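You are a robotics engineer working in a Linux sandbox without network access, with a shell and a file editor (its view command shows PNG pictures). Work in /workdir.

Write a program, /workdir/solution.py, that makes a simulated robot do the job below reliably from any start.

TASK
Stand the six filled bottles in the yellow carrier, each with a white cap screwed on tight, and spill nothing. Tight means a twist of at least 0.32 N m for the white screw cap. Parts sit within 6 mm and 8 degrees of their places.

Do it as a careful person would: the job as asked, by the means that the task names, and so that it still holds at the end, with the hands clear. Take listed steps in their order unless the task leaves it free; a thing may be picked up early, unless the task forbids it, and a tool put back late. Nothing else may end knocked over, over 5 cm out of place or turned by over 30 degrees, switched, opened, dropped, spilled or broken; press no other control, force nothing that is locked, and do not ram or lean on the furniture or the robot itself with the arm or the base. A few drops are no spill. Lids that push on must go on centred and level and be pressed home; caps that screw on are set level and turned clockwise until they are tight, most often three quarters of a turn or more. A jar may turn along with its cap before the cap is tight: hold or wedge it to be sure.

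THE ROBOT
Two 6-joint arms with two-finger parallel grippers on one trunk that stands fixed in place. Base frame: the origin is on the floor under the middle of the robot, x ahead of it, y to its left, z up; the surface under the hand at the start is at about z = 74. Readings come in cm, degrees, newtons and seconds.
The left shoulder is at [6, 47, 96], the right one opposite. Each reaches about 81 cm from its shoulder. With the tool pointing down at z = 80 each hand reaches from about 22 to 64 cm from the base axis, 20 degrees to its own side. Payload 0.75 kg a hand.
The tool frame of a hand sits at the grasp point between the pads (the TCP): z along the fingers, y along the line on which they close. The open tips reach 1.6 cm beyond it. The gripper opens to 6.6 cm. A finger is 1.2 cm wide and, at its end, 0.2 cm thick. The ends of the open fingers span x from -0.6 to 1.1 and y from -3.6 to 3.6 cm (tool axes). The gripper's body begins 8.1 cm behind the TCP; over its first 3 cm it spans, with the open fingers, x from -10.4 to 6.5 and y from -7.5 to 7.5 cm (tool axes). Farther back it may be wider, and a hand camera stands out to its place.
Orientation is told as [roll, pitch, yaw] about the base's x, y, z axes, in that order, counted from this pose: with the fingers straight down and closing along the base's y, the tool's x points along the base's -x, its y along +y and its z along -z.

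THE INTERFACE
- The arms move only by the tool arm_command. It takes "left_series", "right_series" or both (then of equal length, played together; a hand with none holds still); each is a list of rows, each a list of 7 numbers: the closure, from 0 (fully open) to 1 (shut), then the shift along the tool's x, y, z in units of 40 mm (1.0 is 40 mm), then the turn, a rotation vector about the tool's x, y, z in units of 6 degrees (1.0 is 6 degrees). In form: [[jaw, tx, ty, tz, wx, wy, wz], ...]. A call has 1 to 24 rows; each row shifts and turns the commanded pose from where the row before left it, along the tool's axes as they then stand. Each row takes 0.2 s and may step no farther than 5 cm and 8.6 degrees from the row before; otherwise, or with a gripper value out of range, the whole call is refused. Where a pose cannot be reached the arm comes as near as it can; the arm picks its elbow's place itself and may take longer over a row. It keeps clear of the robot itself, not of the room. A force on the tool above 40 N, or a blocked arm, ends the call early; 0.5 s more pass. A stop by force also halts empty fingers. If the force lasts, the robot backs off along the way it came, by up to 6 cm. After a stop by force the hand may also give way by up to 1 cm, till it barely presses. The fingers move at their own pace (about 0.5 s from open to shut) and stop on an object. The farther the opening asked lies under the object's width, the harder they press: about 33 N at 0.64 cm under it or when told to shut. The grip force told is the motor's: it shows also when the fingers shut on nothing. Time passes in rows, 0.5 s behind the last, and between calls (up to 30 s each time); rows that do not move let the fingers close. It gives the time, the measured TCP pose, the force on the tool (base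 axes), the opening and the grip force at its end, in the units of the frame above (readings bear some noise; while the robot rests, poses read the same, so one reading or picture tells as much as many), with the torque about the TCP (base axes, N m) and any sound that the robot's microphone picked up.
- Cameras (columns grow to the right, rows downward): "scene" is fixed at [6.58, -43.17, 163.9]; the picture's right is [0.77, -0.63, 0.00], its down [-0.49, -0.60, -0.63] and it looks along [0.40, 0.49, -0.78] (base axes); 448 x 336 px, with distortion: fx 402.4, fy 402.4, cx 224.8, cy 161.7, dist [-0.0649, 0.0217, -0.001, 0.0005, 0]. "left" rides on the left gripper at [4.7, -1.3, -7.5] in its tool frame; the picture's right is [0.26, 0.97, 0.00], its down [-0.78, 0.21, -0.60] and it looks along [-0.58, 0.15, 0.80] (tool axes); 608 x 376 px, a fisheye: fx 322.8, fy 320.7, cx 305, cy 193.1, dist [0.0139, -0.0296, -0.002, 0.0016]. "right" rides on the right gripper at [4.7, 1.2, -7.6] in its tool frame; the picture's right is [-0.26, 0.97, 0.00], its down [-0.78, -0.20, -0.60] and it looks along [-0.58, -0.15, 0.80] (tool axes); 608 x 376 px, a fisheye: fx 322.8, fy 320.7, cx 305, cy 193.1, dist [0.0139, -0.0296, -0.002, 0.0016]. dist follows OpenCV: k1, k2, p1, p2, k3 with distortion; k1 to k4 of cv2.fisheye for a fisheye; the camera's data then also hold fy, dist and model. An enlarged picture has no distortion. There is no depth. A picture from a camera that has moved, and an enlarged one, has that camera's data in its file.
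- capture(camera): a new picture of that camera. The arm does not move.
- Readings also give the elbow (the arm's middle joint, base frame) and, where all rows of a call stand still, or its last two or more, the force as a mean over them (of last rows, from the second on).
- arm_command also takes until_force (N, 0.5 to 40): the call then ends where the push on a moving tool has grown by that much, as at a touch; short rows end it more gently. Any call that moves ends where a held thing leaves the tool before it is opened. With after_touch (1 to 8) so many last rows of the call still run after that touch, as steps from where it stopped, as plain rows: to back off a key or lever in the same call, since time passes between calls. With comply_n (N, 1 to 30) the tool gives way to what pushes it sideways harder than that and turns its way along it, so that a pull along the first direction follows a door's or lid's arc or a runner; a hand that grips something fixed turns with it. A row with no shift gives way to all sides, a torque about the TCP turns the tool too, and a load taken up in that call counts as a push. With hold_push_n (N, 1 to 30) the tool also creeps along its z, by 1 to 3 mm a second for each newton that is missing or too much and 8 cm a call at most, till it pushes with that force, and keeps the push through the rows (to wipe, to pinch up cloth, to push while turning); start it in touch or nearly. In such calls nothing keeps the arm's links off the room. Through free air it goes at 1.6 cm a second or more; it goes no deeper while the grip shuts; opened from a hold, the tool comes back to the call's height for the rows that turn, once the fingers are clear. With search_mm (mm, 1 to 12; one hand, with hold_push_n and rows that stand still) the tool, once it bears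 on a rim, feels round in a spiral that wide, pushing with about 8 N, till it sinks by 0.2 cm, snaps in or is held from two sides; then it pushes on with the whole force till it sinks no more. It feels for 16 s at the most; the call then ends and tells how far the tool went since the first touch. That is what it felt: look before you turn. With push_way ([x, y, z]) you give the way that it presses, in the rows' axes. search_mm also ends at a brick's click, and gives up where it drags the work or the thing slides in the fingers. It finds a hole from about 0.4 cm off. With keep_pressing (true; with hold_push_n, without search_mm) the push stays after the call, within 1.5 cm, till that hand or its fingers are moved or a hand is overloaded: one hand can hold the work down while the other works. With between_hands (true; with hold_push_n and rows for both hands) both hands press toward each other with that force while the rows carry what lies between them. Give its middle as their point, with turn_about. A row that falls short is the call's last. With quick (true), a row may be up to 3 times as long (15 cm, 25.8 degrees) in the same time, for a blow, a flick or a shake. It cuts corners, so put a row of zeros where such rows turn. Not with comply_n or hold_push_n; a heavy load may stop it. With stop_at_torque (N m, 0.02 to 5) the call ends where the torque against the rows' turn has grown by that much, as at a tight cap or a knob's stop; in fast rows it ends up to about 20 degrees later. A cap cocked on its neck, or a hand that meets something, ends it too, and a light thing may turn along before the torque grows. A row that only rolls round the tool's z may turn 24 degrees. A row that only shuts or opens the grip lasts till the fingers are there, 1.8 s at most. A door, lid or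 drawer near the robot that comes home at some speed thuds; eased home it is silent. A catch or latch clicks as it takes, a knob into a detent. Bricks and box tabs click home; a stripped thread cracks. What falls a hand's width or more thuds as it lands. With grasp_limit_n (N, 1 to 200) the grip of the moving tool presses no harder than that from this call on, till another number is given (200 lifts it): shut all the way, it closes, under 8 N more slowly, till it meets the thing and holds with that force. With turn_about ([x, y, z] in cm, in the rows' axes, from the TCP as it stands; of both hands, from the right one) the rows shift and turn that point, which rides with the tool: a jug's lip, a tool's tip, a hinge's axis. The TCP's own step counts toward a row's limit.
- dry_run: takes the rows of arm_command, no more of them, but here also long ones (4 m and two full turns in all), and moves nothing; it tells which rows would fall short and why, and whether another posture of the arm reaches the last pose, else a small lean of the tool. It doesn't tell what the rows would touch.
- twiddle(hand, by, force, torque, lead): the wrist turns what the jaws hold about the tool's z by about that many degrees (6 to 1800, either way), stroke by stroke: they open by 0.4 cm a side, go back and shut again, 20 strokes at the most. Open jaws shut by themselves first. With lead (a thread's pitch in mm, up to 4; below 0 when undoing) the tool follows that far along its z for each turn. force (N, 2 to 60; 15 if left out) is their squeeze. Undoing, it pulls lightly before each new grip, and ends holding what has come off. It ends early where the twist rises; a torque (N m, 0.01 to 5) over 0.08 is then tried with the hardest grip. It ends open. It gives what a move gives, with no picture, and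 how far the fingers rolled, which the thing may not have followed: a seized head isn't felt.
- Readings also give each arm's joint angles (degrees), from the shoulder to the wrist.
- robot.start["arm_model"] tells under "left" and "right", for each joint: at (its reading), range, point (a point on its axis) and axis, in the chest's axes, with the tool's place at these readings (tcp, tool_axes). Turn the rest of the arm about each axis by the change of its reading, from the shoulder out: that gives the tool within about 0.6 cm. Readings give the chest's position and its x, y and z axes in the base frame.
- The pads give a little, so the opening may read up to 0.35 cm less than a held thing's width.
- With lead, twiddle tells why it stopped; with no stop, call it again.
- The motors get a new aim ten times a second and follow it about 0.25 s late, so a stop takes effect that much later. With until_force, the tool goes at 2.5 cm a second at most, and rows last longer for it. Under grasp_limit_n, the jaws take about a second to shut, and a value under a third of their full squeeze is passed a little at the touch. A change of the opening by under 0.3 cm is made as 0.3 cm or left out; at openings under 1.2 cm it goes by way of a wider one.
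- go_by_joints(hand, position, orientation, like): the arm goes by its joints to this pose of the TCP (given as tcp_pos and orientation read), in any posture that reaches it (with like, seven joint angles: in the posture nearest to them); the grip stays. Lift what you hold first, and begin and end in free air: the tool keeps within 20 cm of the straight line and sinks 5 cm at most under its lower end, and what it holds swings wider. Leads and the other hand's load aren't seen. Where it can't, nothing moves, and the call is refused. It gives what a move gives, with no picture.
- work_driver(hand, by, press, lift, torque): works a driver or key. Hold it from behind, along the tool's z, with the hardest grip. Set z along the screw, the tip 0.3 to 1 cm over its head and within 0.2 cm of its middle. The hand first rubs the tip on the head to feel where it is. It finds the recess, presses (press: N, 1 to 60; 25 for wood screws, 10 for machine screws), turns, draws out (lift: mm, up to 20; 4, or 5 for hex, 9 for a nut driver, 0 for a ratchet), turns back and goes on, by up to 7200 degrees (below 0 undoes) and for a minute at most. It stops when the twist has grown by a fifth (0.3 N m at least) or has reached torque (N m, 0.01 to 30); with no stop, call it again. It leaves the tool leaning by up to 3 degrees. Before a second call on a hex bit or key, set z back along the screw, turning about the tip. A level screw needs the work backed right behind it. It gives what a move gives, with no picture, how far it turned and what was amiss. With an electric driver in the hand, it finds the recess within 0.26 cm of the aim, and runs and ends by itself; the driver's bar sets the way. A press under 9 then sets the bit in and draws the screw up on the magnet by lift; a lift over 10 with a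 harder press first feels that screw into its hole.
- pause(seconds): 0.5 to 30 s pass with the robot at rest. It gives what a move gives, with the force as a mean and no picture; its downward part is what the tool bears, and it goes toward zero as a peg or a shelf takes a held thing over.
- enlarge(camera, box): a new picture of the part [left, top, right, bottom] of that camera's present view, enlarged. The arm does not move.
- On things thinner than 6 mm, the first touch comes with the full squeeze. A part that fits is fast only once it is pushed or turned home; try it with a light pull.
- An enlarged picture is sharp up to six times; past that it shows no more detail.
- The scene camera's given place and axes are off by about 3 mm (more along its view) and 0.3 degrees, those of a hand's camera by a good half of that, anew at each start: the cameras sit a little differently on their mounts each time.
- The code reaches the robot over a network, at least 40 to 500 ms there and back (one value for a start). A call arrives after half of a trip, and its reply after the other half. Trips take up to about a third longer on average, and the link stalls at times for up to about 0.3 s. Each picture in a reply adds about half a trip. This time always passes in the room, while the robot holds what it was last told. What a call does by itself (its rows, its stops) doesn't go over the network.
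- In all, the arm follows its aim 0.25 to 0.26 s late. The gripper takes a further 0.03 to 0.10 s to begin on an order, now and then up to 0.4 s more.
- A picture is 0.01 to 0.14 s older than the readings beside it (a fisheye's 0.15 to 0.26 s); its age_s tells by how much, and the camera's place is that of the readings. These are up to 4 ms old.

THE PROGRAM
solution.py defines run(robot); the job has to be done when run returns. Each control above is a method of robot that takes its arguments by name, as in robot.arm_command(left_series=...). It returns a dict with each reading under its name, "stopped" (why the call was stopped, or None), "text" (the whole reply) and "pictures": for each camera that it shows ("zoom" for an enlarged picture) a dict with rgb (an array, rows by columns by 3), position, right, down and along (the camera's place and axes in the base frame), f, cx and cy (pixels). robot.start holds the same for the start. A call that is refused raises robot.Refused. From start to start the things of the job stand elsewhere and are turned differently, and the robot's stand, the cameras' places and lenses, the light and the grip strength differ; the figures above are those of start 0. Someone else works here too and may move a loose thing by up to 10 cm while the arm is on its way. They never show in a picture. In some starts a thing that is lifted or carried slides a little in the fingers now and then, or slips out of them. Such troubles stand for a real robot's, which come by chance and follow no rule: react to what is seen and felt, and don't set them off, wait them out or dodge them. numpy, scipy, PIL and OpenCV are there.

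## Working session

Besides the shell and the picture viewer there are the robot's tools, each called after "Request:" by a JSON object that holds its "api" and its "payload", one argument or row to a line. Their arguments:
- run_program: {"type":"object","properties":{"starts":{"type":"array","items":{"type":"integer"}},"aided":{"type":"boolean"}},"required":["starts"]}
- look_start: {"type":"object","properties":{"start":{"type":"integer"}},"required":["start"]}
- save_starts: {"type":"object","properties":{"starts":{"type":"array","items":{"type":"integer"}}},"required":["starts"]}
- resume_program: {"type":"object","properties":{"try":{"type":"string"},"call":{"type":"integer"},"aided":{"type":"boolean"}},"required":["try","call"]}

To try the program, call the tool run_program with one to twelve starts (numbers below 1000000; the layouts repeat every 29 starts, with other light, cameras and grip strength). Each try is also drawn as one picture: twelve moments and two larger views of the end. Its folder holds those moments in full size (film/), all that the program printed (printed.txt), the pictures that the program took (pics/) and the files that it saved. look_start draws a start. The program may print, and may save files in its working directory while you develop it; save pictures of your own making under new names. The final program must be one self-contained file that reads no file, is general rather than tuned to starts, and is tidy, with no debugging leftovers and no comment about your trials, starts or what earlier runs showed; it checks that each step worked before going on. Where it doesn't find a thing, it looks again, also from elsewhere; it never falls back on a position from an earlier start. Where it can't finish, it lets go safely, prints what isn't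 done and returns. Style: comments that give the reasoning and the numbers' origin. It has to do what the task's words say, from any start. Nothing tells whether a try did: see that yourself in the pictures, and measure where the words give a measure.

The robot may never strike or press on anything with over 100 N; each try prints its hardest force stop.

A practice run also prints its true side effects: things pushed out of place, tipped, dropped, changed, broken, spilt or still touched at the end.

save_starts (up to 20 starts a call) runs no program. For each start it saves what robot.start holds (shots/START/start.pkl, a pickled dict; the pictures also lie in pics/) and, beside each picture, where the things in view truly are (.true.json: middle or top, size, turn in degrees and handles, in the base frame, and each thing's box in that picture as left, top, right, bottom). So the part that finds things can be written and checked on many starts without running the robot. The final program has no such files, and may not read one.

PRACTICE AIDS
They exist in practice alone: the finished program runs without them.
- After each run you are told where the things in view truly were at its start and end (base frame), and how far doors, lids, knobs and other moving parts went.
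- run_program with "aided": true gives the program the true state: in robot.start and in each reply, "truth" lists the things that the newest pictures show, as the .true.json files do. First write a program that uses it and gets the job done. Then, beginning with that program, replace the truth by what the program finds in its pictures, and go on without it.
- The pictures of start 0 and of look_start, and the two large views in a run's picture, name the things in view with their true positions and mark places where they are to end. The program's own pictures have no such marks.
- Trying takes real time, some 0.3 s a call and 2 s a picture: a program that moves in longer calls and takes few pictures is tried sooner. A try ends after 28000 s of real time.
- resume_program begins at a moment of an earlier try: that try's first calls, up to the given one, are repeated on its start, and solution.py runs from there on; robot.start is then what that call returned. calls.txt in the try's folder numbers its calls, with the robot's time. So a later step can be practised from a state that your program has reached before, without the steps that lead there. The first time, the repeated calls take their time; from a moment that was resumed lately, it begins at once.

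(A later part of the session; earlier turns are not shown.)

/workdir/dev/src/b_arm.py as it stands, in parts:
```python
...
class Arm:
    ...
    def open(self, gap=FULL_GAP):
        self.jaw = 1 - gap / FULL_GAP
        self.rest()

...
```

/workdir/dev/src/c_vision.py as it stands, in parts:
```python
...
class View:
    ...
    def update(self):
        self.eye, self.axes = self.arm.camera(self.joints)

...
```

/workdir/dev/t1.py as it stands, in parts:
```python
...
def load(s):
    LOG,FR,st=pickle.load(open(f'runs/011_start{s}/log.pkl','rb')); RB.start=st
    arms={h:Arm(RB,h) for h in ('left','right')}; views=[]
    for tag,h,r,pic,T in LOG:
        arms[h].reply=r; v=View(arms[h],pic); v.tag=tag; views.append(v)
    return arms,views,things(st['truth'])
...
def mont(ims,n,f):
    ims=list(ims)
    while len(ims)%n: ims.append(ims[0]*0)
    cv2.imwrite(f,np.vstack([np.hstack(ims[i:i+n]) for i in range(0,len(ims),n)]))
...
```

```bash
cd /workdir; ls; ls dev dev/src; cat dev/build.sh; cat dev/src/a_head.py; cat dev/src/b_arm.py
```

```text
dev
pics
runs
shots
solution.py
start0
dev:
a.png
b.png
build.sh
cal0.py
cal_1.pkl
cal_10.pkl
cal_13.pkl
cal_2.pkl
cal_22.pkl
cal_3.pkl
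cal_4.pkl
cal_7.pkl
cal_8.pkl
cals.py
core0.py
core1.py
d1.py
e0.py
e1.py
e2.py
e3.py
e4.py
e5.py
e6.py
gen1.py
k0.py
lib0.py
m0.png
m1.png
m2.png
mont.py
p1.py
p2.py
p3.py
prog.py
src
t1.py
true0.pkl
true15.pkl
true18.pkl
true19.pkl
x1.py
x2.py
x3.py
x4.py
x5.py
x6.py
x7.py

dev/src:
a_head.py
b_arm.py
c_vision.py
#!/bin/bash
cd /workdir; cat dev/src/[a-y]_*.py > dev/prog.py
"""Cap six filled bottles and stand them in the yellow carrier.

A cap can only be screwed on with the tool upright, and an upright tool does not reach as far as
the carrier. So each bottle is carried by its neck to a free spot in front of the carrier. There
one hand holds its waist while the other screws a cap on, and then it is lifted into a cell.

The joint readings are off by several degrees, so both arms are first calibrated on pictures of
the carrier. Every step is planned from what the cameras show and is checked afterwards; after a
step that went wrong the table is surveyed anew and the job goes on from what is found.

Units: cm, degrees, newtons, in the base frame unless a comment says otherwise.
"""
from itertools import product

import cv2
import numpy as np
from scipy.interpolate import PchipInterpolator
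from scipy.ndimage import map_coordinates
from scipy.spatial.transform import Rotation

X, Y, Z = np.eye(3)

# The things, as measured. Heights on a bottle count from its foot.
TABLE = 74.0
BOARD_SIZE = np.array([31.0, 62.0, 1.0])
BOARD_TOP = TABLE + BOARD_SIZE[2]
CARRIER_SIZE = np.array([14.9, 22.2, 9.2])
CELL_PITCH = 7.3
CELL_FLOOR = 0.5
BOTTLE_HEIGHT = 23.4
BOTTLE_RADIUS = 3.25
WAIST_HEIGHT = 13.8
CAP_RADIUS = 1.58
CAP_HEIGHT = 1.35


class Trouble(Exception):
    """A step did not work out, or cannot be done as things stand."""


# ---------------------------------------------------------------------------------- geometry

def turn(axis, degrees):
    """Rotation matrices about the x, y or z axis (0, 1, 2)."""
    angle = np.radians(degrees)
    i, j = (axis + 1) % 3, (axis + 2) % 3
    matrix = np.zeros(np.shape(angle) + (3, 3))
    matrix[..., axis, axis] = 1
    matrix[..., i, i] = matrix[..., j, j] = np.cos(angle)
    matrix[..., j, i] = np.sin(angle)
    matrix[..., i, j] = -np.sin(angle)
    return matrix


def rotation(vector):
    return Rotation.from_rotvec(vector, degrees=True).as_matrix()


def rotation_vector(matrix):
    return Rotation.from_matrix(matrix).as_rotvec(degrees=True)


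def inverse(matrix):
    return np.swapaxes(matrix, -1, -2)


def length(vectors):
    return np.linalg.norm(vectors, axis=-1)


def unit(vectors):
    return vectors / np.maximum(length(vectors), 1e-9)[..., None]


def bearing(vector):
    return np.degrees(np.arctan2(vector[..., 1], vector[..., 0]))


def between(start, end, steps):
    """Evenly spaced values from one step after start up to end."""
    start, end = np.asarray(start, float), np.asarray(end, float)
    return start + np.multiply.outer(np.arange(1, steps + 1) / steps, end - start)


def grid(*ranges):
    return np.stack(np.meshgrid(*ranges, indexing='ij'), -1).reshape(-1, len(ranges))


def tool_axes(azimuth, dip=90.0):
    """The tool pointing along azimuth and dip below the level, its fingers closing level."""
    return turn(2, azimuth) @ turn(1, 90.0 + np.asarray(dip))


# -------------------------------------------------------------------------------------- arms

# Links and joint ranges as in robot.start["arm_model"], without its third joint, which is fixed.
SHOULDER = np.array([6.0, 47.0, 0.0])
UPPER_ARM = np.array([5.955, 0.0, 30.0])
FOREARM = 30.0
HAND = 19.97
JOINT_LOW = np.array([-175.0, -104, 2, -175, -105, -175])
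JOINT_HIGH = np.array([175.0, 70, 178, 175, 126, 175])
FULL_GAP = 6.6
# Raised and off to the arm's own side, where it is out of the other arm's way.
PARKED = np.array([15.0, -25, 85, 0, 100, 15])

# A joint rests short of its command by its friction, on the side it came from, and sags under
# the arm's weight (degrees, from commands against readings).
FRICTION = np.array([0.14, 0.66, 0.28, 0.12, 0.13, 0.12])
SAG = np.array([0.0, 0.9, 0.3, 0.0, 0.0, 0.0])

# What the calibration may correct: six joint zeros, the shoulder's place, the camera's place and
# its turn. The spreads follow the errors that the robot's description admits to.
CALIBRATION_SPREAD = np.array([2.0, 1.5, 1.5, 4, 3, 3] + [0.7] * 3 + [0.18] * 3 + [0.2] * 3)


def camera_pose(picture):
    left, _, right = np.linalg.svd(np.array([picture[k] for k in ('right', 'down', 'along')], float).T)
    return np.array(picture['position'], float), left @ right


def usable(joints):
    """Inside the joint ranges, and neither stretched out nor with the wrist near straight."""
    low = np.maximum(JOINT_LOW + 4, [-180, -180, 24, -180, 16, -180])
    return ((joints > low) & (joints < JOINT_HIGH - 4)).all(-1)


class Arm:
    """Kinematics and motion of one arm. Joints are always given as the motors read them."""

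    def __init__(self, robot, name):
        self.robot, self.name = robot, name
        self.sign = 1 if name == 'right' else -1
        self.shoulder = np.array(robot.start['chest position']) + SHOULDER * [1, -self.sign, 1]
        self.calibration = np.zeros(15)
        self.reply = robot.start
        self.jaw = 0.0
        self.came_from = np.zeros(6)
        position, axes = self.told_pose()
        eye, eye_axes = camera_pose(robot.start['pictures'][name])
        self.eye, self.eye_axes = axes.T @ (eye - position), axes.T @ eye_axes

    def chain(self, joints, true=True):
        """TCP, tool axes, elbow and wrist: where they truly are, or where the robot believes."""
        q = joints + true * self.calibration[:6]
        axes = turn(2, self.sign * q[..., 0]) @ turn(1, q[..., 1])
        elbow = self.shoulder + true * self.calibration[6:9] + axes @ UPPER_ARM
        axes = axes @ turn(1, q[..., 2])
        wrist = elbow + FOREARM * axes[..., 2]
        axes = axes @ turn(2, self.sign * q[..., 3]) @ turn(1, q[..., 4]) @ turn(2, self.sign * q[..., 5])
        return wrist + HAND * axes[..., 2], axes, elbow, wrist

    def solve(self, position, axes, true=True):
        """The joints for a tool pose, elbow up and wrist bent forward; NaN if out of reach."""
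        wrist = position - HAND * axes[..., 2] - self.shoulder - true * self.calibration[6:9]
        upper, crank = length(UPPER_ARM), np.arctan2(UPPER_ARM[0], UPPER_ARM[2])
        with np.errstate(invalid='ignore'):
            bend = np.arccos((length(wrist) ** 2 - upper ** 2 - FOREARM ** 2) / (2 * upper * FOREARM))
        q2 = np.degrees(np.arctan2(length(wrist[..., :2]), wrist[..., 2]) - crank
                        - np.arctan2(FOREARM * np.sin(bend), upper + FOREARM * np.cos(bend)))
        q3 = np.degrees(bend + crank)
        rest = inverse(turn(2, bearing(wrist)) @ turn(1, q2 + q3)) @ axes
        q5 = np.degrees(np.arccos(np.clip(rest[..., 2, 2], -1, 1)))
        q4, q6 = bearing(rest[..., 2]), bearing(rest[..., 2, :] * [-1, 1, 1])
        joints = np.stack([self.sign * bearing(wrist), q2, q3, self.sign * q4, q5, self.sign * q6], -1)
        return joints - true * self.calibration[:6]

    def camera(self, joints):
        position, axes = self.chain(joints)[:2]
        return (position + axes @ (self.eye + self.calibration[9:12]),
                axes @ rotation(self.calibration[12:]) @ self.eye_axes)

    def aimed_at(self, eye, target, roll=0.0):
        """The joints that put the camera at eye with target in the gap between the open fingers."""
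        along = unit(np.asarray(target, float) - eye)
        right = unit(np.cross(Z, along))
        # That gap lies 11 degrees above the middle of the picture.
        axes = np.stack([right, np.cross(along, right), along], -1) @ turn(2, roll) @ turn(0, -11.0)
        axes = axes @ self.eye_axes.T
        return self.solve(eye - axes @ self.eye, axes)

    def reading(self, what):
        return np.array(self.reply[f'{self.name}_{what}'], float)

    def told_pose(self):
        axes = Rotation.from_euler('xyz', self.reading('orientation'), degrees=True).as_matrix()
        return self.reading('tcp_pos'), axes @ np.diag([-1.0, 1, -1])

    @property
    def joints(self):
        """The pose is told more finely than the joints are, so they are worked out from it."""
        coarse = np.delete(self.reading('joint angles'), 2)
        fine = self.solve(*self.told_pose(), true=False)
        return fine if np.abs(fine - coarse).max() < 0.5 else coarse

    @property
    def gap(self):
        return float(self.reading('finger_gap'))

    def pose(self):
        return self.chain(self.joints)[:2]

    def send(self, rows, **options):
        """Play rows (without the jaw) and tell why they were stopped, if they were."""
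        for first in range(0, len(rows), 24):
            series = [[self.jaw] + [float(v) for v in row] for row in rows[first:first + 24]]
            self.reply = self.robot.arm_command(**{self.name + '_series': series}, **options)
            if self.reply['stopped']:
                return self.reply['stopped']
        return None

    def follow(self, path, **options):
        """Go through these joints, one row each, starting from where the arm has really got to.

        Rows are relative, so whatever lag the arm has now is carried along and so made up for.
        A joint that turns back must first cross its friction band, which is added here.
        """
        goal = self.joints
        commands = [goal + self.came_from * FRICTION - SAG]
        for joints in path:
            moves = np.abs(joints - goal) > 0.04
            self.came_from = np.where(moves, np.sign(joints - goal), self.came_from)
            goal = np.where(moves, joints, goal)
            commands.append(goal + self.came_from * FRICTION - SAG)
        position, axes = self.chain(np.array(commands), true=False)[:2]
        shifts = np.einsum('nji,nj->ni', axes[:-1], np.diff(position, axis=0))
        turns = rotation_vector(inverse(axes[:-1]) @ axes[1:])
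        rows = []
        for shift, spin in zip(shifts, turns):
            parts = int(max(length(shift) / 4.8, length(spin) / 8.4)) + 1   # a row's limits
            rows += [np.r_[shift / 4, spin / 6] / parts] * parts
        stopped = self.send(rows, **options)
        if stopped:
            raise Trouble(f'the {self.name} arm was stopped: {stopped}')

    def straight(self, position, axes, step):
        """The joints along a straight line from here to a tool pose, step cm apart."""
        here, here_axes = self.pose()
        spin = rotation_vector(here_axes.T @ axes)
        steps = int(max(length(position - here), length(spin) / 3) / step) + 1
        path = self.solve(between(here, position, steps), here_axes @ rotation(between(0 * spin, spin, steps)))
        if not ((path > JOINT_LOW) & (path < JOINT_HIGH)).all():
            raise Trouble(f'the {self.name} arm does not reach {np.round(position, 1)}')
        return path

    def line(self, position, axes, step=1.5, **options):
        self.follow(self.straight(position, axes, step), **options)

    def settle(self, position, axes, across=0.15, upward=0.2, point=(0, 0, 0)):
        """Correct the pose until point (tool frame) is that near to where it belongs."""
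        for _ in range(6):
            here, here_axes = self.pose()
            error = here - position + (here_axes - axes) @ point
            tilt = length(rotation_vector(here_axes @ axes.T))
            if length(error[:2]) < across and abs(error[2]) < upward and tilt < 0.9:
                return
            self.line(position, axes)

    def rest(self, rows=1, **options):
        self.send(np.zeros((rows, 6)), **options)

    def open(self, gap=FULL_GAP):
        self.jaw = 1 - gap / FULL_GAP
        self.rest()

    def shut(self, force):
        self.jaw = 1.0
        self.rest(2, grasp_limit_n=force)


def box_points(low, high, spacing=1.8):
    """Points on the faces of a box."""
    points = grid(*[np.linspace(a, b, int((b - a) / spacing) + 2) for a, b in zip(low, high)])
    return points[(np.isclose(points, low) | np.isclose(points, high)).any(1)]


# The hand in the tool frame, from the robot's description and from pictures of it.
# A finger's sections: z, its extent in x, and how thick it is.
FINGER_SECTIONS = np.array([(1.6, -0.4, 0.85, 0.25), (0.8, -0.6, 1.0, 0.5), (0, -0.8, 1.1, 0.8),
                            (-1, -1.3, 1.4, 1.3), (-2, -1.8, 1.8, 1.8), (-3.2, -2.3, 2.3, 2.2),
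                            (-4.5, -2.8, 2.8, 2.5), (-6, -2.8, 2.8, 2.5), (-7.5, -2.8, 2.8, 2.5)])
HAND_BODY = np.vstack([box_points((-3.2, -7.5, -10.3), (3.2, 7.5, -8.1), 2.3),      # rail
                       box_points((-11.2, -2.3, -14.3), (-3.3, 2.3, -10.0), 2.4),   # motor
                       box_points((4.5, -2.6, -9.5), (6.7, 2.6, -7.3), 2.3)])       # camera


def finger_points(gap, side):
    return np.array([[(x, side * (gap / 2 + y), z) for x in (low, (low + high) / 2, high) for y in (0, thick)]
                     for z, low, high, thick in FINGER_SECTIONS])
```

```bash
cd /workdir; cat dev/src/c_vision.py; cat dev/t1.py
```

```text
# ------------------------------------------------------------------------------------ seeing

class View:
    """A hand camera's picture. Its pose follows the arm's calibration as that is refined."""

    def __init__(self, arm, picture):
        self.arm, self.picture = arm, picture
        eye, eye_axes = camera_pose(picture)
        axes = eye_axes @ arm.eye_axes.T
        self.joints = arm.solve(eye - axes @ arm.eye, axes, true=False)
        self.update()

        rgb = cv2.GaussianBlur(picture['rgb'].astype(np.float32), (0, 0), 0.8)
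        top, bottom = rgb.max(2), rgb.min(2)
        grey = rgb[(top - bottom < 0.3 * top) & (top > 40) & (top < 235)]
        # Most of the room is grey, which gives the colour cast and the exposure: grey becomes 1.
        r, g, b = cv2.split(rgb / (grey.mean(0) if len(grey) else np.float32(128)))
        self.layers = {
            'blue': b - r,
            'yellow': (r + g) / 2 - b,
            'white': np.minimum(r, b),
            'dark': -g,
            'is blue': ((b - r > 0.15 * (b + r) + 0.03) & (g - r > 0.3 * (b - r))).astype(np.float32),
            'is yellow': ((b < 0.42 * r) & (g > 0.6 * r) & (g < 0.98 * r) & (r > 0.25)).astype(np.float32),
        }
        self.hidden = np.zeros(r.shape, np.uint8)
        for side in (-1, 1):
            sections = self.pixels((finger_points(arm.gap, side) - arm.eye) @ arm.eye_axes).astype(np.int32)
            for a, b in zip(sections[:-1], sections[1:]):
                cv2.fillConvexPoly(self.hidden, cv2.convexHull(np.vstack([a, b])), 1)
        self.hidden = cv2.dilate(self.hidden, np.ones((9, 9), np.uint8))

    def update(self):
        self.eye, self.axes = self.arm.camera(self.joints)

    def pixels(self, points):
        """Pixels of points in the camera's frame, by OpenCV's fisheye model."""
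        picture = self.picture
        off_axis = np.maximum(length(points[..., :2]), 1e-9)
        angle = np.minimum(np.arctan2(off_axis, points[..., 2]), 1.5)
        radius = angle * np.polyval(list(picture['dist'][::-1]) + [1], angle ** 2)
        return (points[..., :2] * (radius / off_axis)[..., None] * [picture['f'], picture['fy']]
                + [picture['cx'], picture['cy']])

    def project(self, points):
        return self.pixels((points - self.eye) @ self.axes)

    def sample(self, layer, pixels):
        """A layer's values; NaN outside the picture and behind the fingers."""
        where = [pixels[..., 1], pixels[..., 0]]
        values = map_coordinates(self.layers[layer], where, order=1, cval=np.nan)
        return np.where(map_coordinates(self.hidden, where, order=0, cval=1), np.nan, values)


def mean_seen(values, axis=-1):
    """The mean of the values that are not NaN, and the share of those."""
    seen = np.isfinite(values)
    return np.where(seen, values, 0).sum(axis) / np.maximum(seen.sum(axis), 1), seen.mean(axis)


class Box:
    """An upright box with its origin in the middle of its underside."""

    def __init__(self, size, layer, contrast, corner):
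        self.corners = grid([-0.5, 0.5], [-0.5, 0.5], [0, 1]) * size
        self.layer, self.contrast, self.corner = layer, contrast, corner

    def outline(self, eye):
        """Points on the outline seen from eye, and outward normals (all in the box's frame)."""
        middle = self.corners.mean(0)
        rays = self.corners - eye
        along = unit(middle - eye)
        across = unit(np.cross(along, X + 0.3 * Y))
        flat = np.c_[rays @ across, rays @ np.cross(along, across)] / (rays @ along)[:, None]
        hull = self.corners[cv2.convexHull(flat.astype(np.float32), returnPoints=False)[:, 0]]
        points, normals = [], []
        for a, b in zip(hull, np.roll(hull, -1, 0)):
            normal = unit(np.cross(b - a, a - eye))
            for distance in np.arange(self.corner, length(b - a) - self.corner, 0.5):
                points.append(a + distance * unit(b - a))
                normals.append(normal * np.sign(normal @ (a - middle)))
        return np.array(points), np.array(normals)


class Round:
    """A body of revolution about z, given by its (radius, height) profile from the bottom up."""

    def __init__(self, profile, layer, contrast):
        self.profile, self.layer, self.contrast = profile, layer, contrast
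        step = np.diff(profile, axis=0)
        slope = np.degrees(np.arctan2(-step[:, 0], step[:, 1]))   # of the normal, above the level
        rings = []
        for i, (a, b) in enumerate(zip(profile[:-1], profile[1:])):
            rings += [(*point, slope[i]) for point in between(a, b, int(length(b - a) / 0.25) + 1)]
            if i + 1 < len(slope):                                # a fan of normals at each corner
                rings += [(*b, s) for s in np.arange(slope[i] + 4, slope[i + 1], 4)]
        rings = np.array([ring for ring in rings if abs(ring[2]) < 89])
        spin = turn(2, np.arange(0, 360, 4.0))
        tilt = np.radians(rings[:, 2])
        self.points = inverse(spin @ np.array([rings[:, 0], 0 * tilt, rings[:, 1]])).reshape(-1, 3)
        self.normals = inverse(spin @ np.array([np.cos(tilt), 0 * tilt, np.sin(tilt)])).reshape(-1, 3)

    def outline(self, eye):
        """The points where rays from eye graze the body and meet no other part of it."""
        grazing = np.abs((unit(self.points - eye) * self.normals).sum(1)) < 0.04
        points, normals = self.points[grazing], self.normals[grazing]
        rays = points - eye
        share = (self.profile[:, 1] - eye[2]) / np.where(np.abs(rays[:, 2:]) < 1e-6, 1e-6, rays[:, 2:])
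        passes = length(eye[:2] + share[..., None] * rays[:, None, :2]) - self.profile[:, 0]
        free = passes.min(1) > -0.03
        return points[free], normals[free]


def bottle_profile():
    """The bottle's outline as measured in side views, with the origin at its mouth."""
    height, radius = np.array([(0, 2.3), (0.4, 2.85), (1.3, 3.15), (8.5, 3.15), (10.5, 3.0), (12, 2.72),
                               (13.6, 2.55), (15.2, 2.75), (17.7, 3.2), (19.2, 3.03), (20.3, 2.4),
                               (21.3, 1.3)]).T
    heights = np.linspace(0, height[-1], 72)
    body = np.c_[PchipInterpolator(height, radius)(heights), heights]
    neck = [(1.27, 21.7), (1.6, 21.72), (1.6, 21.86), (1.3, 21.88), (1.3, BOTTLE_HEIGHT), (0, BOTTLE_HEIGHT)]
    return np.vstack([(0, 0), body, neck]) - [0, BOTTLE_HEIGHT]


# The last number but one is the least step in the layer that counts as the thing's edge.
CARRIER = Box(CARRIER_SIZE, 'yellow', 0.08, 0.5)
BOARD = Box(BOARD_SIZE, 'dark', 0.08, 2.5)
BOTTLE = Round(bottle_profile(), 'blue', 0.06)
CAPPED_BOTTLE = Round(bottle_profile()[:-3], 'blue', 0.06)
NECK = Round(bottle_profile()[-6:], 'blue', 0.05)
CAP = Round(np.array([(0, 0), (CAP_RADIUS, 0), (CAP_RADIUS, CAP_HEIGHT - 0.08),
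                      (CAP_RADIUS - 0.08, CAP_HEIGHT), (0, CAP_HEIGHT)]), 'white', 0.1)


def placed(pose, points):
    """Points of a thing in the base frame; a pose is a position and a rotation vector."""
    return pose[:3] + points @ rotation(pose[3:]).T


def outline_in(view, shape, pose):
    """A thing's outline in a picture: its points about 3 pixels apart, their pixels and normals."""
    points, normals = shape.outline((view.eye - pose[:3]) @ rotation(pose[3:]))
    pixels = view.project(placed(pose, points))
    keep = np.unique((pixels // 3).astype(int) @ [1, 10000], return_index=True)[1]
    outward = unit(view.project(placed(pose, points[keep] + 0.01 * normals[keep])) - pixels[keep])
    return points[keep], pixels[keep], outward


class Edges:
    """The edges that a picture shows within reach pixels of a thing's expected outline."""

    def __init__(self, view, shape, pose, reach):
        self.view, self.pose = view, pose
        points, pixels, outward = outline_in(view, shape, pose)
        offsets = np.arange(-reach - 1.5, reach + 1.6, 0.5)
        profile = view.sample(shape.layer, pixels[:, None] + outward[:, None] * offsets[:, None])
        self.visible = np.isfinite(profile[:, len(offsets) // 2]).sum()
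        steps, offsets = np.nan_to_num(profile[:, :-4] - profile[:, 4:]), offsets[2:-2]
        best = 1 + (steps * (1 - 0.3 * (offsets / reach) ** 2))[:, 1:-1].argmax(1)
        before, peak, after = (steps[np.arange(len(best)), best + i] for i in (-1, 0, 1))
        found = (peak > shape.contrast) & (peak > np.maximum(before, after)) & (before * after != 0)
        offset = offsets[best] + 0.25 * (before - after) / np.minimum(before - 2 * peak + after, -1e-6)
        self.points, self.outward = points[found], outward[found]
        self.pixels = (pixels + outward * offset[:, None])[found]

    def misses(self):
        return ((self.view.project(placed(self.pose, self.points)) - self.pixels) * self.outward).sum(1)

    def support(self):
        """The share of the visible outline that has an edge within a pixel or half a millimetre."""
        pixel_size = length(self.pose[:3] - self.view.eye) / self.view.picture['f']
        return (np.abs(self.misses()) < max(1.0, 0.07 / pixel_size)).sum() / max(self.visible, 25)


def adjust(unknowns, misses, scale):
    """Gauss-Newton steps, in place, that heed misses the less the farther they lie beyond scale.

    unknowns lists (values, expected values, spreads); a spread of 0 keeps that value as it is.
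    """
    free = [(values, i, expected[i], spread[i]) for values, expected, spread in unknowns
            for i in np.flatnonzero(spread)]
    now, slopes = misses(), []
    for values, i, _, _ in free:
        values[i] += 1e-3
        slopes.append((misses() - now) / 1e-3)
        values[i] -= 1e-3
    slopes = np.array(slopes)
    firmness = np.array([spread ** -2.0 for _, _, _, spread in free])
    strayed = np.array([values[i] - expected for values, i, expected, _ in free])
    step = np.zeros(len(free))
    for _ in range(8):
        weighted = slopes / (1 + ((now + step @ slopes) / scale) ** 2) / max(scale, 1.0) ** 2
        step = np.linalg.solve(weighted @ slopes.T + np.diag(firmness), -weighted @ now - firmness * strayed)
    for (values, i, _, _), change in zip(free, step):
        values[i] += change


def fit(views, shapes, expected, spread, reaches=(8, 5, 3, 2.5), start=None):
    """The pose at which a thing's outlines lie on the pictures' edges, and each view's support."""
    pose = np.array(expected if start is None else start, float)
    for reach in reaches:
        edges = [Edges(view, shape, pose, reach) for view in views for shape in shapes]
        adjust([(pose, expected, np.array(spread))], lambda: np.concatenate([e.misses() for e in edges]),
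               max(0.5, reach / 4))
    return pose, np.array([e.support() for e in edges]).reshape(len(views), -1).mean(1)


def search(views, shape, layer, poses, depth):
    """Of many level poses, the one whose outline has most of layer depth cm inside, least outside."""
    scores = np.zeros(len(poses))
    for view, yaw in product(views, np.unique(poses[:, 5])):
        chosen, axes = poses[:, 5] == yaw, turn(2, yaw)
        points, normals = shape.outline((view.eye - poses[:, :3].mean(0)) @ axes)
        every = slice(None, None, len(points) // 50 + 1)
        inside, outside = (view.sample(layer, view.project(
            poses[chosen, None, :3] + (points + side * depth * normals)[every] @ axes.T)) for side in (-1, 1))
        scores[chosen] += np.clip(np.nan_to_num(inside - outside), -1, 1).mean(1)
    return poses[scores.argmax()]


def poses_around(pose, reach, step, yaws=(0,)):
    shifts = np.arange(-reach, reach + step / 2, step)
    return pose + grid(shifts, shifts, [0], [0], [0], yaws)


def spot_carrier(views):
    """Roughly where the carrier is: the place whose surroundings are yellow in most pictures."""
    places = grid(np.arange(25, 71, 1.5), np.arange(-40, 41, 1.5), [BOARD_TOP])
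    inside = grid([-5, 0, 5], [-8, -4, 0, 4, 8], [3, 7])
    score = sum(np.nan_to_num(view.sample('is yellow', view.project(places[:, None] + inside))).mean(1)
                for view in views)
    if score.max() < 0.4:
        return None
    return np.r_[places[score > 0.9 * score.max()].mean(0), 0, 0, 0]


def carrier_shift(view, carrier):
    """By how many pixels the carrier stands off its expected place in a picture."""
    shape = np.zeros(view.hidden.shape, np.uint8)
    cv2.fillConvexPoly(shape, cv2.convexHull(outline_in(view, CARRIER, carrier)[1].astype(np.int32)), 1)
    pattern = 2.0 * shape - cv2.dilate(shape, np.ones((15, 15), np.uint8))
    reach = 90                              # 16 degrees: twice the readings' worst error
    match = cv2.matchTemplate(np.pad(view.layers['is yellow'], reach), pattern.astype(np.float32), cv2.TM_CCORR)
    return np.array(cv2.minMaxLoc(match)[3]) - reach


def calibrate(arms, views, carrier):
    """Fit both arms' errors, the carrier's pose and the board's to all pictures at once."""
    def renewed(misses):
        for view in views:
            view.update()
        return np.concatenate([miss() for miss in misses])

    def refine(things, reaches):
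        for reach in reaches:
            edges = [Edges(view, shape, pose, reach) for view in views for shape, pose in things]
            adjust(errors + [(pose, pose.copy(), level) for _, pose in things],
                   lambda: renewed([e.misses for e in edges]), max(0.4, reach / 5))
            renewed([list])
        return np.array([e.support() for e in edges]).reshape(len(views), -1)

    errors = [(arm.calibration, np.zeros(15), CALIBRATION_SPREAD) for arm in arms]
    level = np.array([10.0, 10, 0, 0, 0, 10])
    middle = CARRIER_SIZE * Z / 2
    for scale in (25, 10, 5):
        seen = [view.project(carrier[:3] + middle) + carrier_shift(view, carrier) for view in views]
        adjust(errors + [(carrier, carrier.copy(), level)], lambda: renewed(
            [lambda: np.ravel([v.project(carrier[:3] + middle) - s for v, s in zip(views, seen)])]), scale)
        renewed([list])
        carrier = search(views, CARRIER, 'is yellow', poses_around(
            carrier * [1, 1, 1, 1, 1, 0], 2, 1, np.arange(-90, 90, 7.5)), 1.0)
    refine([(CARRIER, carrier)], (16, 11, 7, 4))
    board = search(views[::2], BOARD, 'dark', poses_around(
        carrier * [1, 1, 0, 0, 0, 0] + [0, 0, TABLE, 0, 0, 0], 18, 1.5, np.arange(-20, 21, 5)), 1.2)
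    board = fit(views, [BOARD], board, level, (12, 7, 4))[0]
    support = refine([(CARRIER, carrier), (BOARD, board)], (3, 2.5))
    return carrier, board, support[:, 0]


import sys,pickle,time; sys.path.insert(0,'dev')
from prog import *
np.set_printoptions(precision=2,suppress=True,linewidth=200)
class RB: pass
def things(T): return T if isinstance(T,list) else T['things']
def load(s):
    LOG,FR,st=pickle.load(open(f'runs/011_start{s}/log.pkl','rb')); RB.start=st
    arms={h:Arm(RB,h) for h in ('left','right')}; views=[]
    for tag,h,r,pic,T in LOG:
        arms[h].reply=r; v=View(arms[h],pic); v.tag=tag; views.append(v)
    return arms,views,things(st['truth'])
def draw(v,items,k=1):
    im=v.picture['rgb'][:,:,::-1].copy(); im[(v.hidden>0)]=im[(v.hidden>0)]//2+np.array([0,0,60],np.uint8)
    im=cv2.resize(im,None,fx=k,fy=k)
    for sh,pose in items:
        for u in outline_in(v,sh,pose)[1]: cv2.circle(im,tuple(int(a) for a in (u*k+(k-1)/2).round()),0,(0,0,255),-1)
        e=Edges(v,sh,pose,2.5)
        for u,m in zip(e.pixels,e.misses()):
            if abs(m)<1: cv2.circle(im,tuple(int(a) for a in (u*k+(k-1)/2).round()),1,(0,255,0),-1)
    return im
def mont(ims,n,f):
    ims=list(ims)
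    while len(ims)%n: ims.append(ims[0]*0)
    cv2.imwrite(f,np.vstack([np.hstack(ims[i:i+n]) for i in range(0,len(ims),n)]))
if __name__=='__main__':
  out={}
  for s in map(int,sys.argv[1:]):
    arms,views,T=load(s); t=time.time()
    c0=spot_carrier([v for v in views if v.tag=='cal'][3::7])
    car,board,sup=calibrate(list(arms.values()),views,c0.copy())
    tc=[x['centre'] for x in T if x['name']=='bottle carrier'][0]
    print(s,round(time.time()-t),'s',c0[:2]-tc[:2],car[:2]-tc[:2],car[5].round(2),board[:2]-tc[:2]+[5.5,0],board[5].round(2),sup)
    for a in arms.values(): print('    ',a.calibration)
    out[s]=({h:a.calibration for h,a in arms.items()},car,board); pickle.dump(out[s],open(f'dev/cal_{s}.pkl','wb'))
  mont([draw(v,[(CARRIER,car),(BOARD,board)]) for v in views[:12]],3,'dev/a.png')
```

```bash
cd /workdir; cat > dev/t2.py <<'E'
import sys; sys.path.insert(0,'dev')
from t1 import *
def loadc(s):
    arms,views,T=load(s)
    cal,car,board=pickle.load(open(f'dev/cal_{s}.pkl','rb'))
    for h in arms: arms[h].calibration[:]=cal[h]
    for v in views: v.update()
    return arms,views,T,car,board
if __name__=='__main__':
    arms,views,T,car,board=loadc(int(sys.argv[1]))
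    for t in T: print({k:v for k,v in t.items() if k not in('box',)})
    print([ (v.tag,v.arm.name) for v in views])
    mont([cv2.resize(v.picture['rgb'][:,:,::-1],None,fx=.75,fy=.75) for v in views],4,'dev/a.png')
E
python dev/t2.py 1; cat dev/gen1.py | head -80; cat dev/core1.py | head -150
```

```text
{'name': 'filled bottle', 'centre': [61.9, 15.5, 86.7], 'size': [6.5, 6.2, 23.4], 'yaw': -132.0, 'tilt': 0, 'foot_top_z': [75.0, 98.4]}
{'name': 'filled bottle', 'centre': [57.6, 33.5, 85.7], 'size': [6.5, 6.2, 23.4], 'yaw': 105.0, 'tilt': 0, 'foot_top_z': [74.0, 97.4]}
{'name': 'filled bottle', 'centre': [49.6, 16.0, 86.7], 'size': [6.5, 6.2, 23.4], 'yaw': -90.0, 'tilt': 0, 'foot_top_z': [75.0, 98.4]}
{'name': 'filled bottle', 'centre': [59.6, -21.5, 86.7], 'size': [6.5, 6.2, 23.4], 'yaw': -90.0, 'tilt': 0, 'foot_top_z': [75.0, 98.4]}
{'name': 'filled bottle', 'centre': [56.6, -31.0, 86.7], 'size': [6.5, 6.2, 23.4], 'yaw': -90.0, 'tilt': 0, 'foot_top_z': [75.0, 98.4]}
{'name': 'filled bottle', 'centre': [46.2, -25.0, 86.7], 'size': [6.5, 6.2, 23.4], 'yaw': 116.0, 'tilt': 0, 'foot_top_z': [75.0, 98.4]}
{'name': 'white screw cap', 'centre': [34.4, 12.4, 75.7], 'size': [3.2, 3.1, 1.4], 'yaw': -165.0, 'tilt': 0, 'foot_top_z': [75.0, 76.3]}
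{'name': 'white screw cap', 'centre': [43.8, 7.3, 75.7], 'size': [3.2, 3.1, 1.4], 'yaw': -117.0, 'tilt': 0, 'foot_top_z': [75.0, 76.3]}
{'name': 'white screw cap', 'centre': [34.7, 3.3, 75.7], 'size': [3.2, 3.1, 1.4], 'yaw': 123.0, 'tilt': 0, 'foot_top_z': [75.0, 76.3]}
{'name': 'white screw cap', 'centre': [36.3, 18.4, 75.7], 'size': [3.2, 3.1, 1.4], 'yaw': 69.0, 'tilt': 0, 'foot_top_z': [75.0, 76.3]}
{'name': 'white screw cap', 'centre': [36.5, -3.7, 75.7], 'size': [3.2, 3.1, 1.4], 'yaw': -91.0, 'tilt': 0, 'foot_top_z': [75.0, 76.3]}
{'name': 'white screw cap', 'centre': [43.1, -13.5, 75.7], 'size': [3.2, 3.1, 1.4], 'yaw': -103.0, 'tilt': 0, 'foot_top_z': [75.0, 76.3]}
{'name': 'grey work board', 'centre': [49.1, -4.0, 74.5], 'size': [62.0, 31.0, 1.0], 'yaw': -90.0, 'tilt': 0, 'foot_top_z': [74.0, 75.0]}
{'name': 'bottle carrier', 'centre': [54.6, -4.0, 79.6], 'size': [22.2, 14.9, 9.2], 'yaw': -90.0, 'tilt': 0, 'foot_top_z': [75.0, 84.2]}
{'name': 'blue water sample', 'centre': [49.6, -39.5, 75.4], 'size': [7.5, 2.8, 2.8], 'yaw': -178.0, 'tilt': 0, 'foot_top_z': [74.0, 76.8]}
[('cal', 'right'), ('cal', 'right'), ('cal', 'right'), ('cal', 'right'), ('cal', 'right'), ('cal', 'right'), ('cal', 'right'), ('survey', 'right'), ('survey', 'right'), ('survey', 'right'), ('cal', 'left'), ('cal', 'left'), ('cal', 'left'), ('cal', 'left'), ('cal', 'left'), ('cal', 'left'), ('cal', 'left'), ('survey', 'left'), ('survey', 'left'), ('survey', 'left')]
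import sys; sys.path.insert(0,'dev')
from lib0 import *
from core0 import *
d=pickle.load(open('shots/15/start.pkl','rb'))
for h in SIDE:
    p,R=fk(h,q6(d,h)); print(p,d[h+'_tcp_pos'],R2rpy(R),d[h+'_orientation'],ik(h,p,R),q6(d,h))
h='right'
c=Cam(d['pictures'][h]); p,R=fk(h,q6(d,h)); cp=R.T@(c.p-p); cR=R.T@c.R
rng=np.random.default_rng(0); out=[]
cor=np.array([[49.6+a*7.45,1+b*11.1,z] for a in(-1,1) for b in (-1,1) for z in (75,84.2)])
while len(out)<26:
    q=rng.uniform([20,-30,25,-100,-20,-170],[85,45,130,100,120,170])
    p,R,S,E,W=fk(h,q,True)
    pts=np.array([[x,y,z] for x in(-11,7) for y in(-7.5,7.5) for z in (-8,-16)]+[[0,0,2]])@R.T+p
    if pts[:,2].min()<104 or W[2]<108 or p[0]<15 or p[0]>55 or p[1]>15: continue
    c.p=p+R@cp; c.R=R@cR
    uv=c.proj(cor)
    if np.linalg.norm(c.p-[49.6,1,80])>52: continue
    if uv[:,0].min()<150 or uv[:,0].max()>450 or uv[:,1].min()<10 or uv[:,1].max()>300: continue
    out.append(q)
o=[np.array([61,25,50,0,105,61.])]
while out:
    i=int(np.argmin([np.abs(q-o[-1]).sum() for q in out])); o.append(out.pop(i))
for a,b in zip(o,o[1:]):
    m=99999
    for t in np.linspace(0,1,20):
        p,R=fk(h,a+(b-a)*t); m=min(m,(np.array([[x,y,z] for x in(-11,7) for y in(-7.5,7.5) for z in (-8,-16)]+[[0,0,2]])@R.T+p)[:,2].min())
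    print(b.round(),p.round(),R[:,2].round(2),round(m,1))
print([[int(v) for v in q.round()] for q in o[1:]])
import numpy as np, cv2, pickle
from scipy.spatial.transform import Rotation
from scipy.optimize import least_squares
np.set_printoptions(precision=2,suppress=True,linewidth=190)
X,Y,Z=np.eye(3)
DOWN=np.diag([-1.,1,-1])
LOW=np.array([-175,-104,2,-175,-105,-175.]);HIGH=np.array([175,70,178,175,126,175.])
UPPER=np.array([5.955,0,30.]);FOREARM=30.;HAND=19.97
def turn(axis,deg):
    a=np.radians(deg); m=np.zeros(np.shape(a)+(3,3)); i,j=(axis+1)%3,(axis+2)%3
    m[...,axis,axis]=1; m[...,i,i]=m[...,j,j]=np.cos(a); m[...,j,i]=np.sin(a); m[...,i,j]=-np.sin(a)
    return m
def rotvec(w): return Rotation.from_rotvec(w,degrees=True).as_matrix()
def angle_of(R): return Rotation.from_matrix(R).as_rotvec(degrees=True)
def from_rpy(o): return Rotation.from_euler('xyz',o,degrees=True).as_matrix()@DOWN
def to_rpy(R): return Rotation.from_matrix(R@DOWN).as_euler('xyz',degrees=True)
def tool_axes(az,dip=90.,roll=0.): return turn(2,az)@turn(1,90.+np.asarray(dip))@turn(2,roll)
def unit(v): return v/np.linalg.norm(v,axis=-1,keepdims=True)
class Arm:
    def __init__(s,robot,name,cal):
        s.rb=robot; s.name=name; s.sign=1 if name=='right' else -1; s.shoulder=np.array([6,-47.*s.sign,96]); s.cal=np.array(cal,float); s.jaw=0.
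        s.r=robot.start; s.u=s.q; s.cmd=s.read(); s.way=np.zeros(6)
    def chain(s,q,cal=None):
        cal=s.cal if cal is None else cal
        q=np.asarray(q,float)+cal[:6]; S=s.shoulder+cal[6:9]
        R=turn(2,s.sign*q[...,0])@turn(1,q[...,1]); E=S+R@UPPER; R=R@turn(1,q[...,2]); W=E+R[...,2]*FOREARM
        R=R@turn(2,s.sign*q[...,3])@turn(1,q[...,4])@turn(2,s.sign*q[...,5])
        return W+R[...,2]*HAND,R,E,W
    def nominal(s,q): return s.chain(q,s.cal*0)[:2]
    def solve(s,p,R,bend=1,cal=None):
        cal=s.cal if cal is None else cal
        W=np.asarray(p)-R[...,2]*HAND-s.shoulder-cal[6:9]
        a=np.degrees(np.arctan2(W[...,1],W[...,0])); r=np.hypot(W[...,0],W[...,1]); L=np.linalg.norm(UPPER); off=np.degrees(np.arctan2(UPPER[0],UPPER[2]))
        with np.errstate(invalid='ignore'): b=np.arccos((r*r+W[...,2]**2-L*L-FOREARM**2)/(2*FOREARM*L))
        q2=np.degrees(np.arctan2(r,W[...,2])-np.arctan2(FOREARM*np.sin(b),L+FOREARM*np.cos(b)))-off; q3=np.degrees(b)+off
        M=np.swapaxes(turn(2,a)@turn(1,q2+q3),-1,-2)@R
        q4=np.degrees(np.arctan2(bend*M[...,1,2],bend*M[...,0,2])); q5=bend*np.degrees(np.arccos(np.clip(M[...,2,2],-1,1))); q6=np.degrees(np.arctan2(bend*M[...,2,1],-bend*M[...,2,0]))
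        return np.stack([s.sign*a,q2,q3,s.sign*q4,q5,s.sign*q6],-1)-cal[:6]
    @property
    def q(s): return np.delete(np.array(s.r[s.name+'_joint angles']),2)
    @property
    def gap(s): return s.r[s.name+'_finger_gap']
    def read(s): return np.array(s.r[s.name+'_tcp_pos']),from_rpy(s.r[s.name+'_orientation'])
    def true(s,p,R,q):
        pn,Rn=s.nominal(q); pt,Rt=s.chain(q)[:2]; D=Rt@Rn.T
        return pt+D@(p-pn),D@R
    def pose(s): return s.true(*s.read(),s.q)
    def fineq(s):
        q=s.q; f=s.solve(*s.read(),np.sign(q[4]),s.cal*0)
        return f if np.abs(f-q).max()<.5 else q
    def sync(s,q):
        p,R=s.nominal(q)
        s.r=s.rb.go_by_joints(hand=s.name,position=p.tolist(),orientation=to_rpy(R).tolist(),like=np.insert(q,2,0).tolist()); s.way=np.sign(q-s.u); s.u=np.array(q); s.cmd=(p,R)
    def play(s,qs,**kw):
        rows=[]
        for q in qs:
            p,R=s.nominal(q); p0,R0=s.cmd
            rows.append([s.jaw]+(R0.T@(p-p0)/4).tolist()+(angle_of(R0.T@R)/6).tolist()); s.cmd=(p,R)
            s.way=np.where(np.abs(q-s.u)>1e-3,np.sign(q-s.u),s.way); s.u=np.array(q)
        for i in range(0,len(rows),24):
            s.r=s.rb.arm_command(**{s.name+'_series':rows[i:i+24]},**kw)
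            if s.r['stopped']: print('STOP',s.r['stopped']); s.lost(); return False
        return True
    def lost(s): s.u=s.fineq(); s.cmd=s.nominal(s.u)
    def raw(s,rows,**kw):
        s.r=s.rb.arm_command(**{s.name+'_series':rows},**kw); s.lost(); return s.r
    def qline(s,q,hold=0):
        q=np.array(q,float); n=1
        while True:
            t=np.arange(0,n+1)/n; Q=s.u+(q-s.u)*t[:,None]; P,R=s.nominal(Q)
            if np.linalg.norm(np.diff(P,axis=0),axis=1).max()<3.5 and np.linalg.norm(angle_of(np.swapaxes(R[:-1],1,2)@R[1:]),axis=1).max()<8 and np.abs(q-s.u).max()/n<10: break
            n+=1
        return s.play(list(Q[1:])+[q]*hold)
    def line(s,p,R=None,step=2.,hold=0,keep=False,**kw):
        bend=np.sign(s.u[4]); p=np.array(p,float)
        q0=s.aim if keep else s.u
        p0,R0=s.chain(q0)[:2]; R=R0 if R is None else R; w=angle_of(R0.T@R)
        n=int(max(1,np.ceil(np.linalg.norm(p-p0)/step),np.ceil(np.linalg.norm(w)/(3*step)))); t=np.r_[np.arange(1,n+1)/n,[1]*hold][:,None]
        Q=s.solve(p0+(p-p0)*t,R0@rotvec(w*t),bend); assert np.isfinite(Q).all() and (Q>LOW).all() and (Q<HIGH).all(),Q
        off=s.u-q0; s.aim=Q[-1]
        return s.play(Q+off,**kw)
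    def settle(s,tol=.07,n=5,verbose=True):
        band=np.array([.0,.45,.25,.1,.1,.2]); moved=s.way.copy()
        for i in range(n):
            q=s.fineq(); e=s.aim-q; pa,Ra=s.chain(s.aim)[:2]; p,R=s.pose()
            if verbose: print('   settle',i,e,p-pa,np.linalg.norm(angle_of(R@Ra.T)).round(2))
            if np.linalg.norm(p-pa)<tol and np.linalg.norm(angle_of(R@Ra.T))<.35: break
            act=np.abs(e)>np.array([.04,.04,.06,.12,.12,.2])
            d=np.where(act,e+np.where(np.sign(e)!=s.way,1.3*band*np.sign(e),0),0)
            s.play([s.u+d])
    def grip(s,jaw,**kw):
        s.jaw=jaw; s.play([s.u],**kw)
    def rep(s,tag=''):
        p,R=s.pose(); print(tag,s.name,'t',s.r['clock'],'p',p,'z',R[:,2].round(3),'y',R[:,1].round(3),'q',s.q,'F',s.r[s.name+'_force'],'T',s.r[s.name+'_torque'],'gap',s.gap,s.r[s.name+'_grasp_force'])
def truth(robot,name,near):
    r=robot.capture(camera='scene')
    T=[t for t in r['truth'] if t['name']==name] if isinstance(r['truth'],list) else [t for t in r['truth']['things'] if t['name']==name]
    if not T: print('   truth none'); return None
    t=min(T,key=lambda t:np.linalg.norm(np.array(t['centre'])-near)); print('   truth',{k:v for k,v in t.items() if k not in('box','size')}); return t
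```

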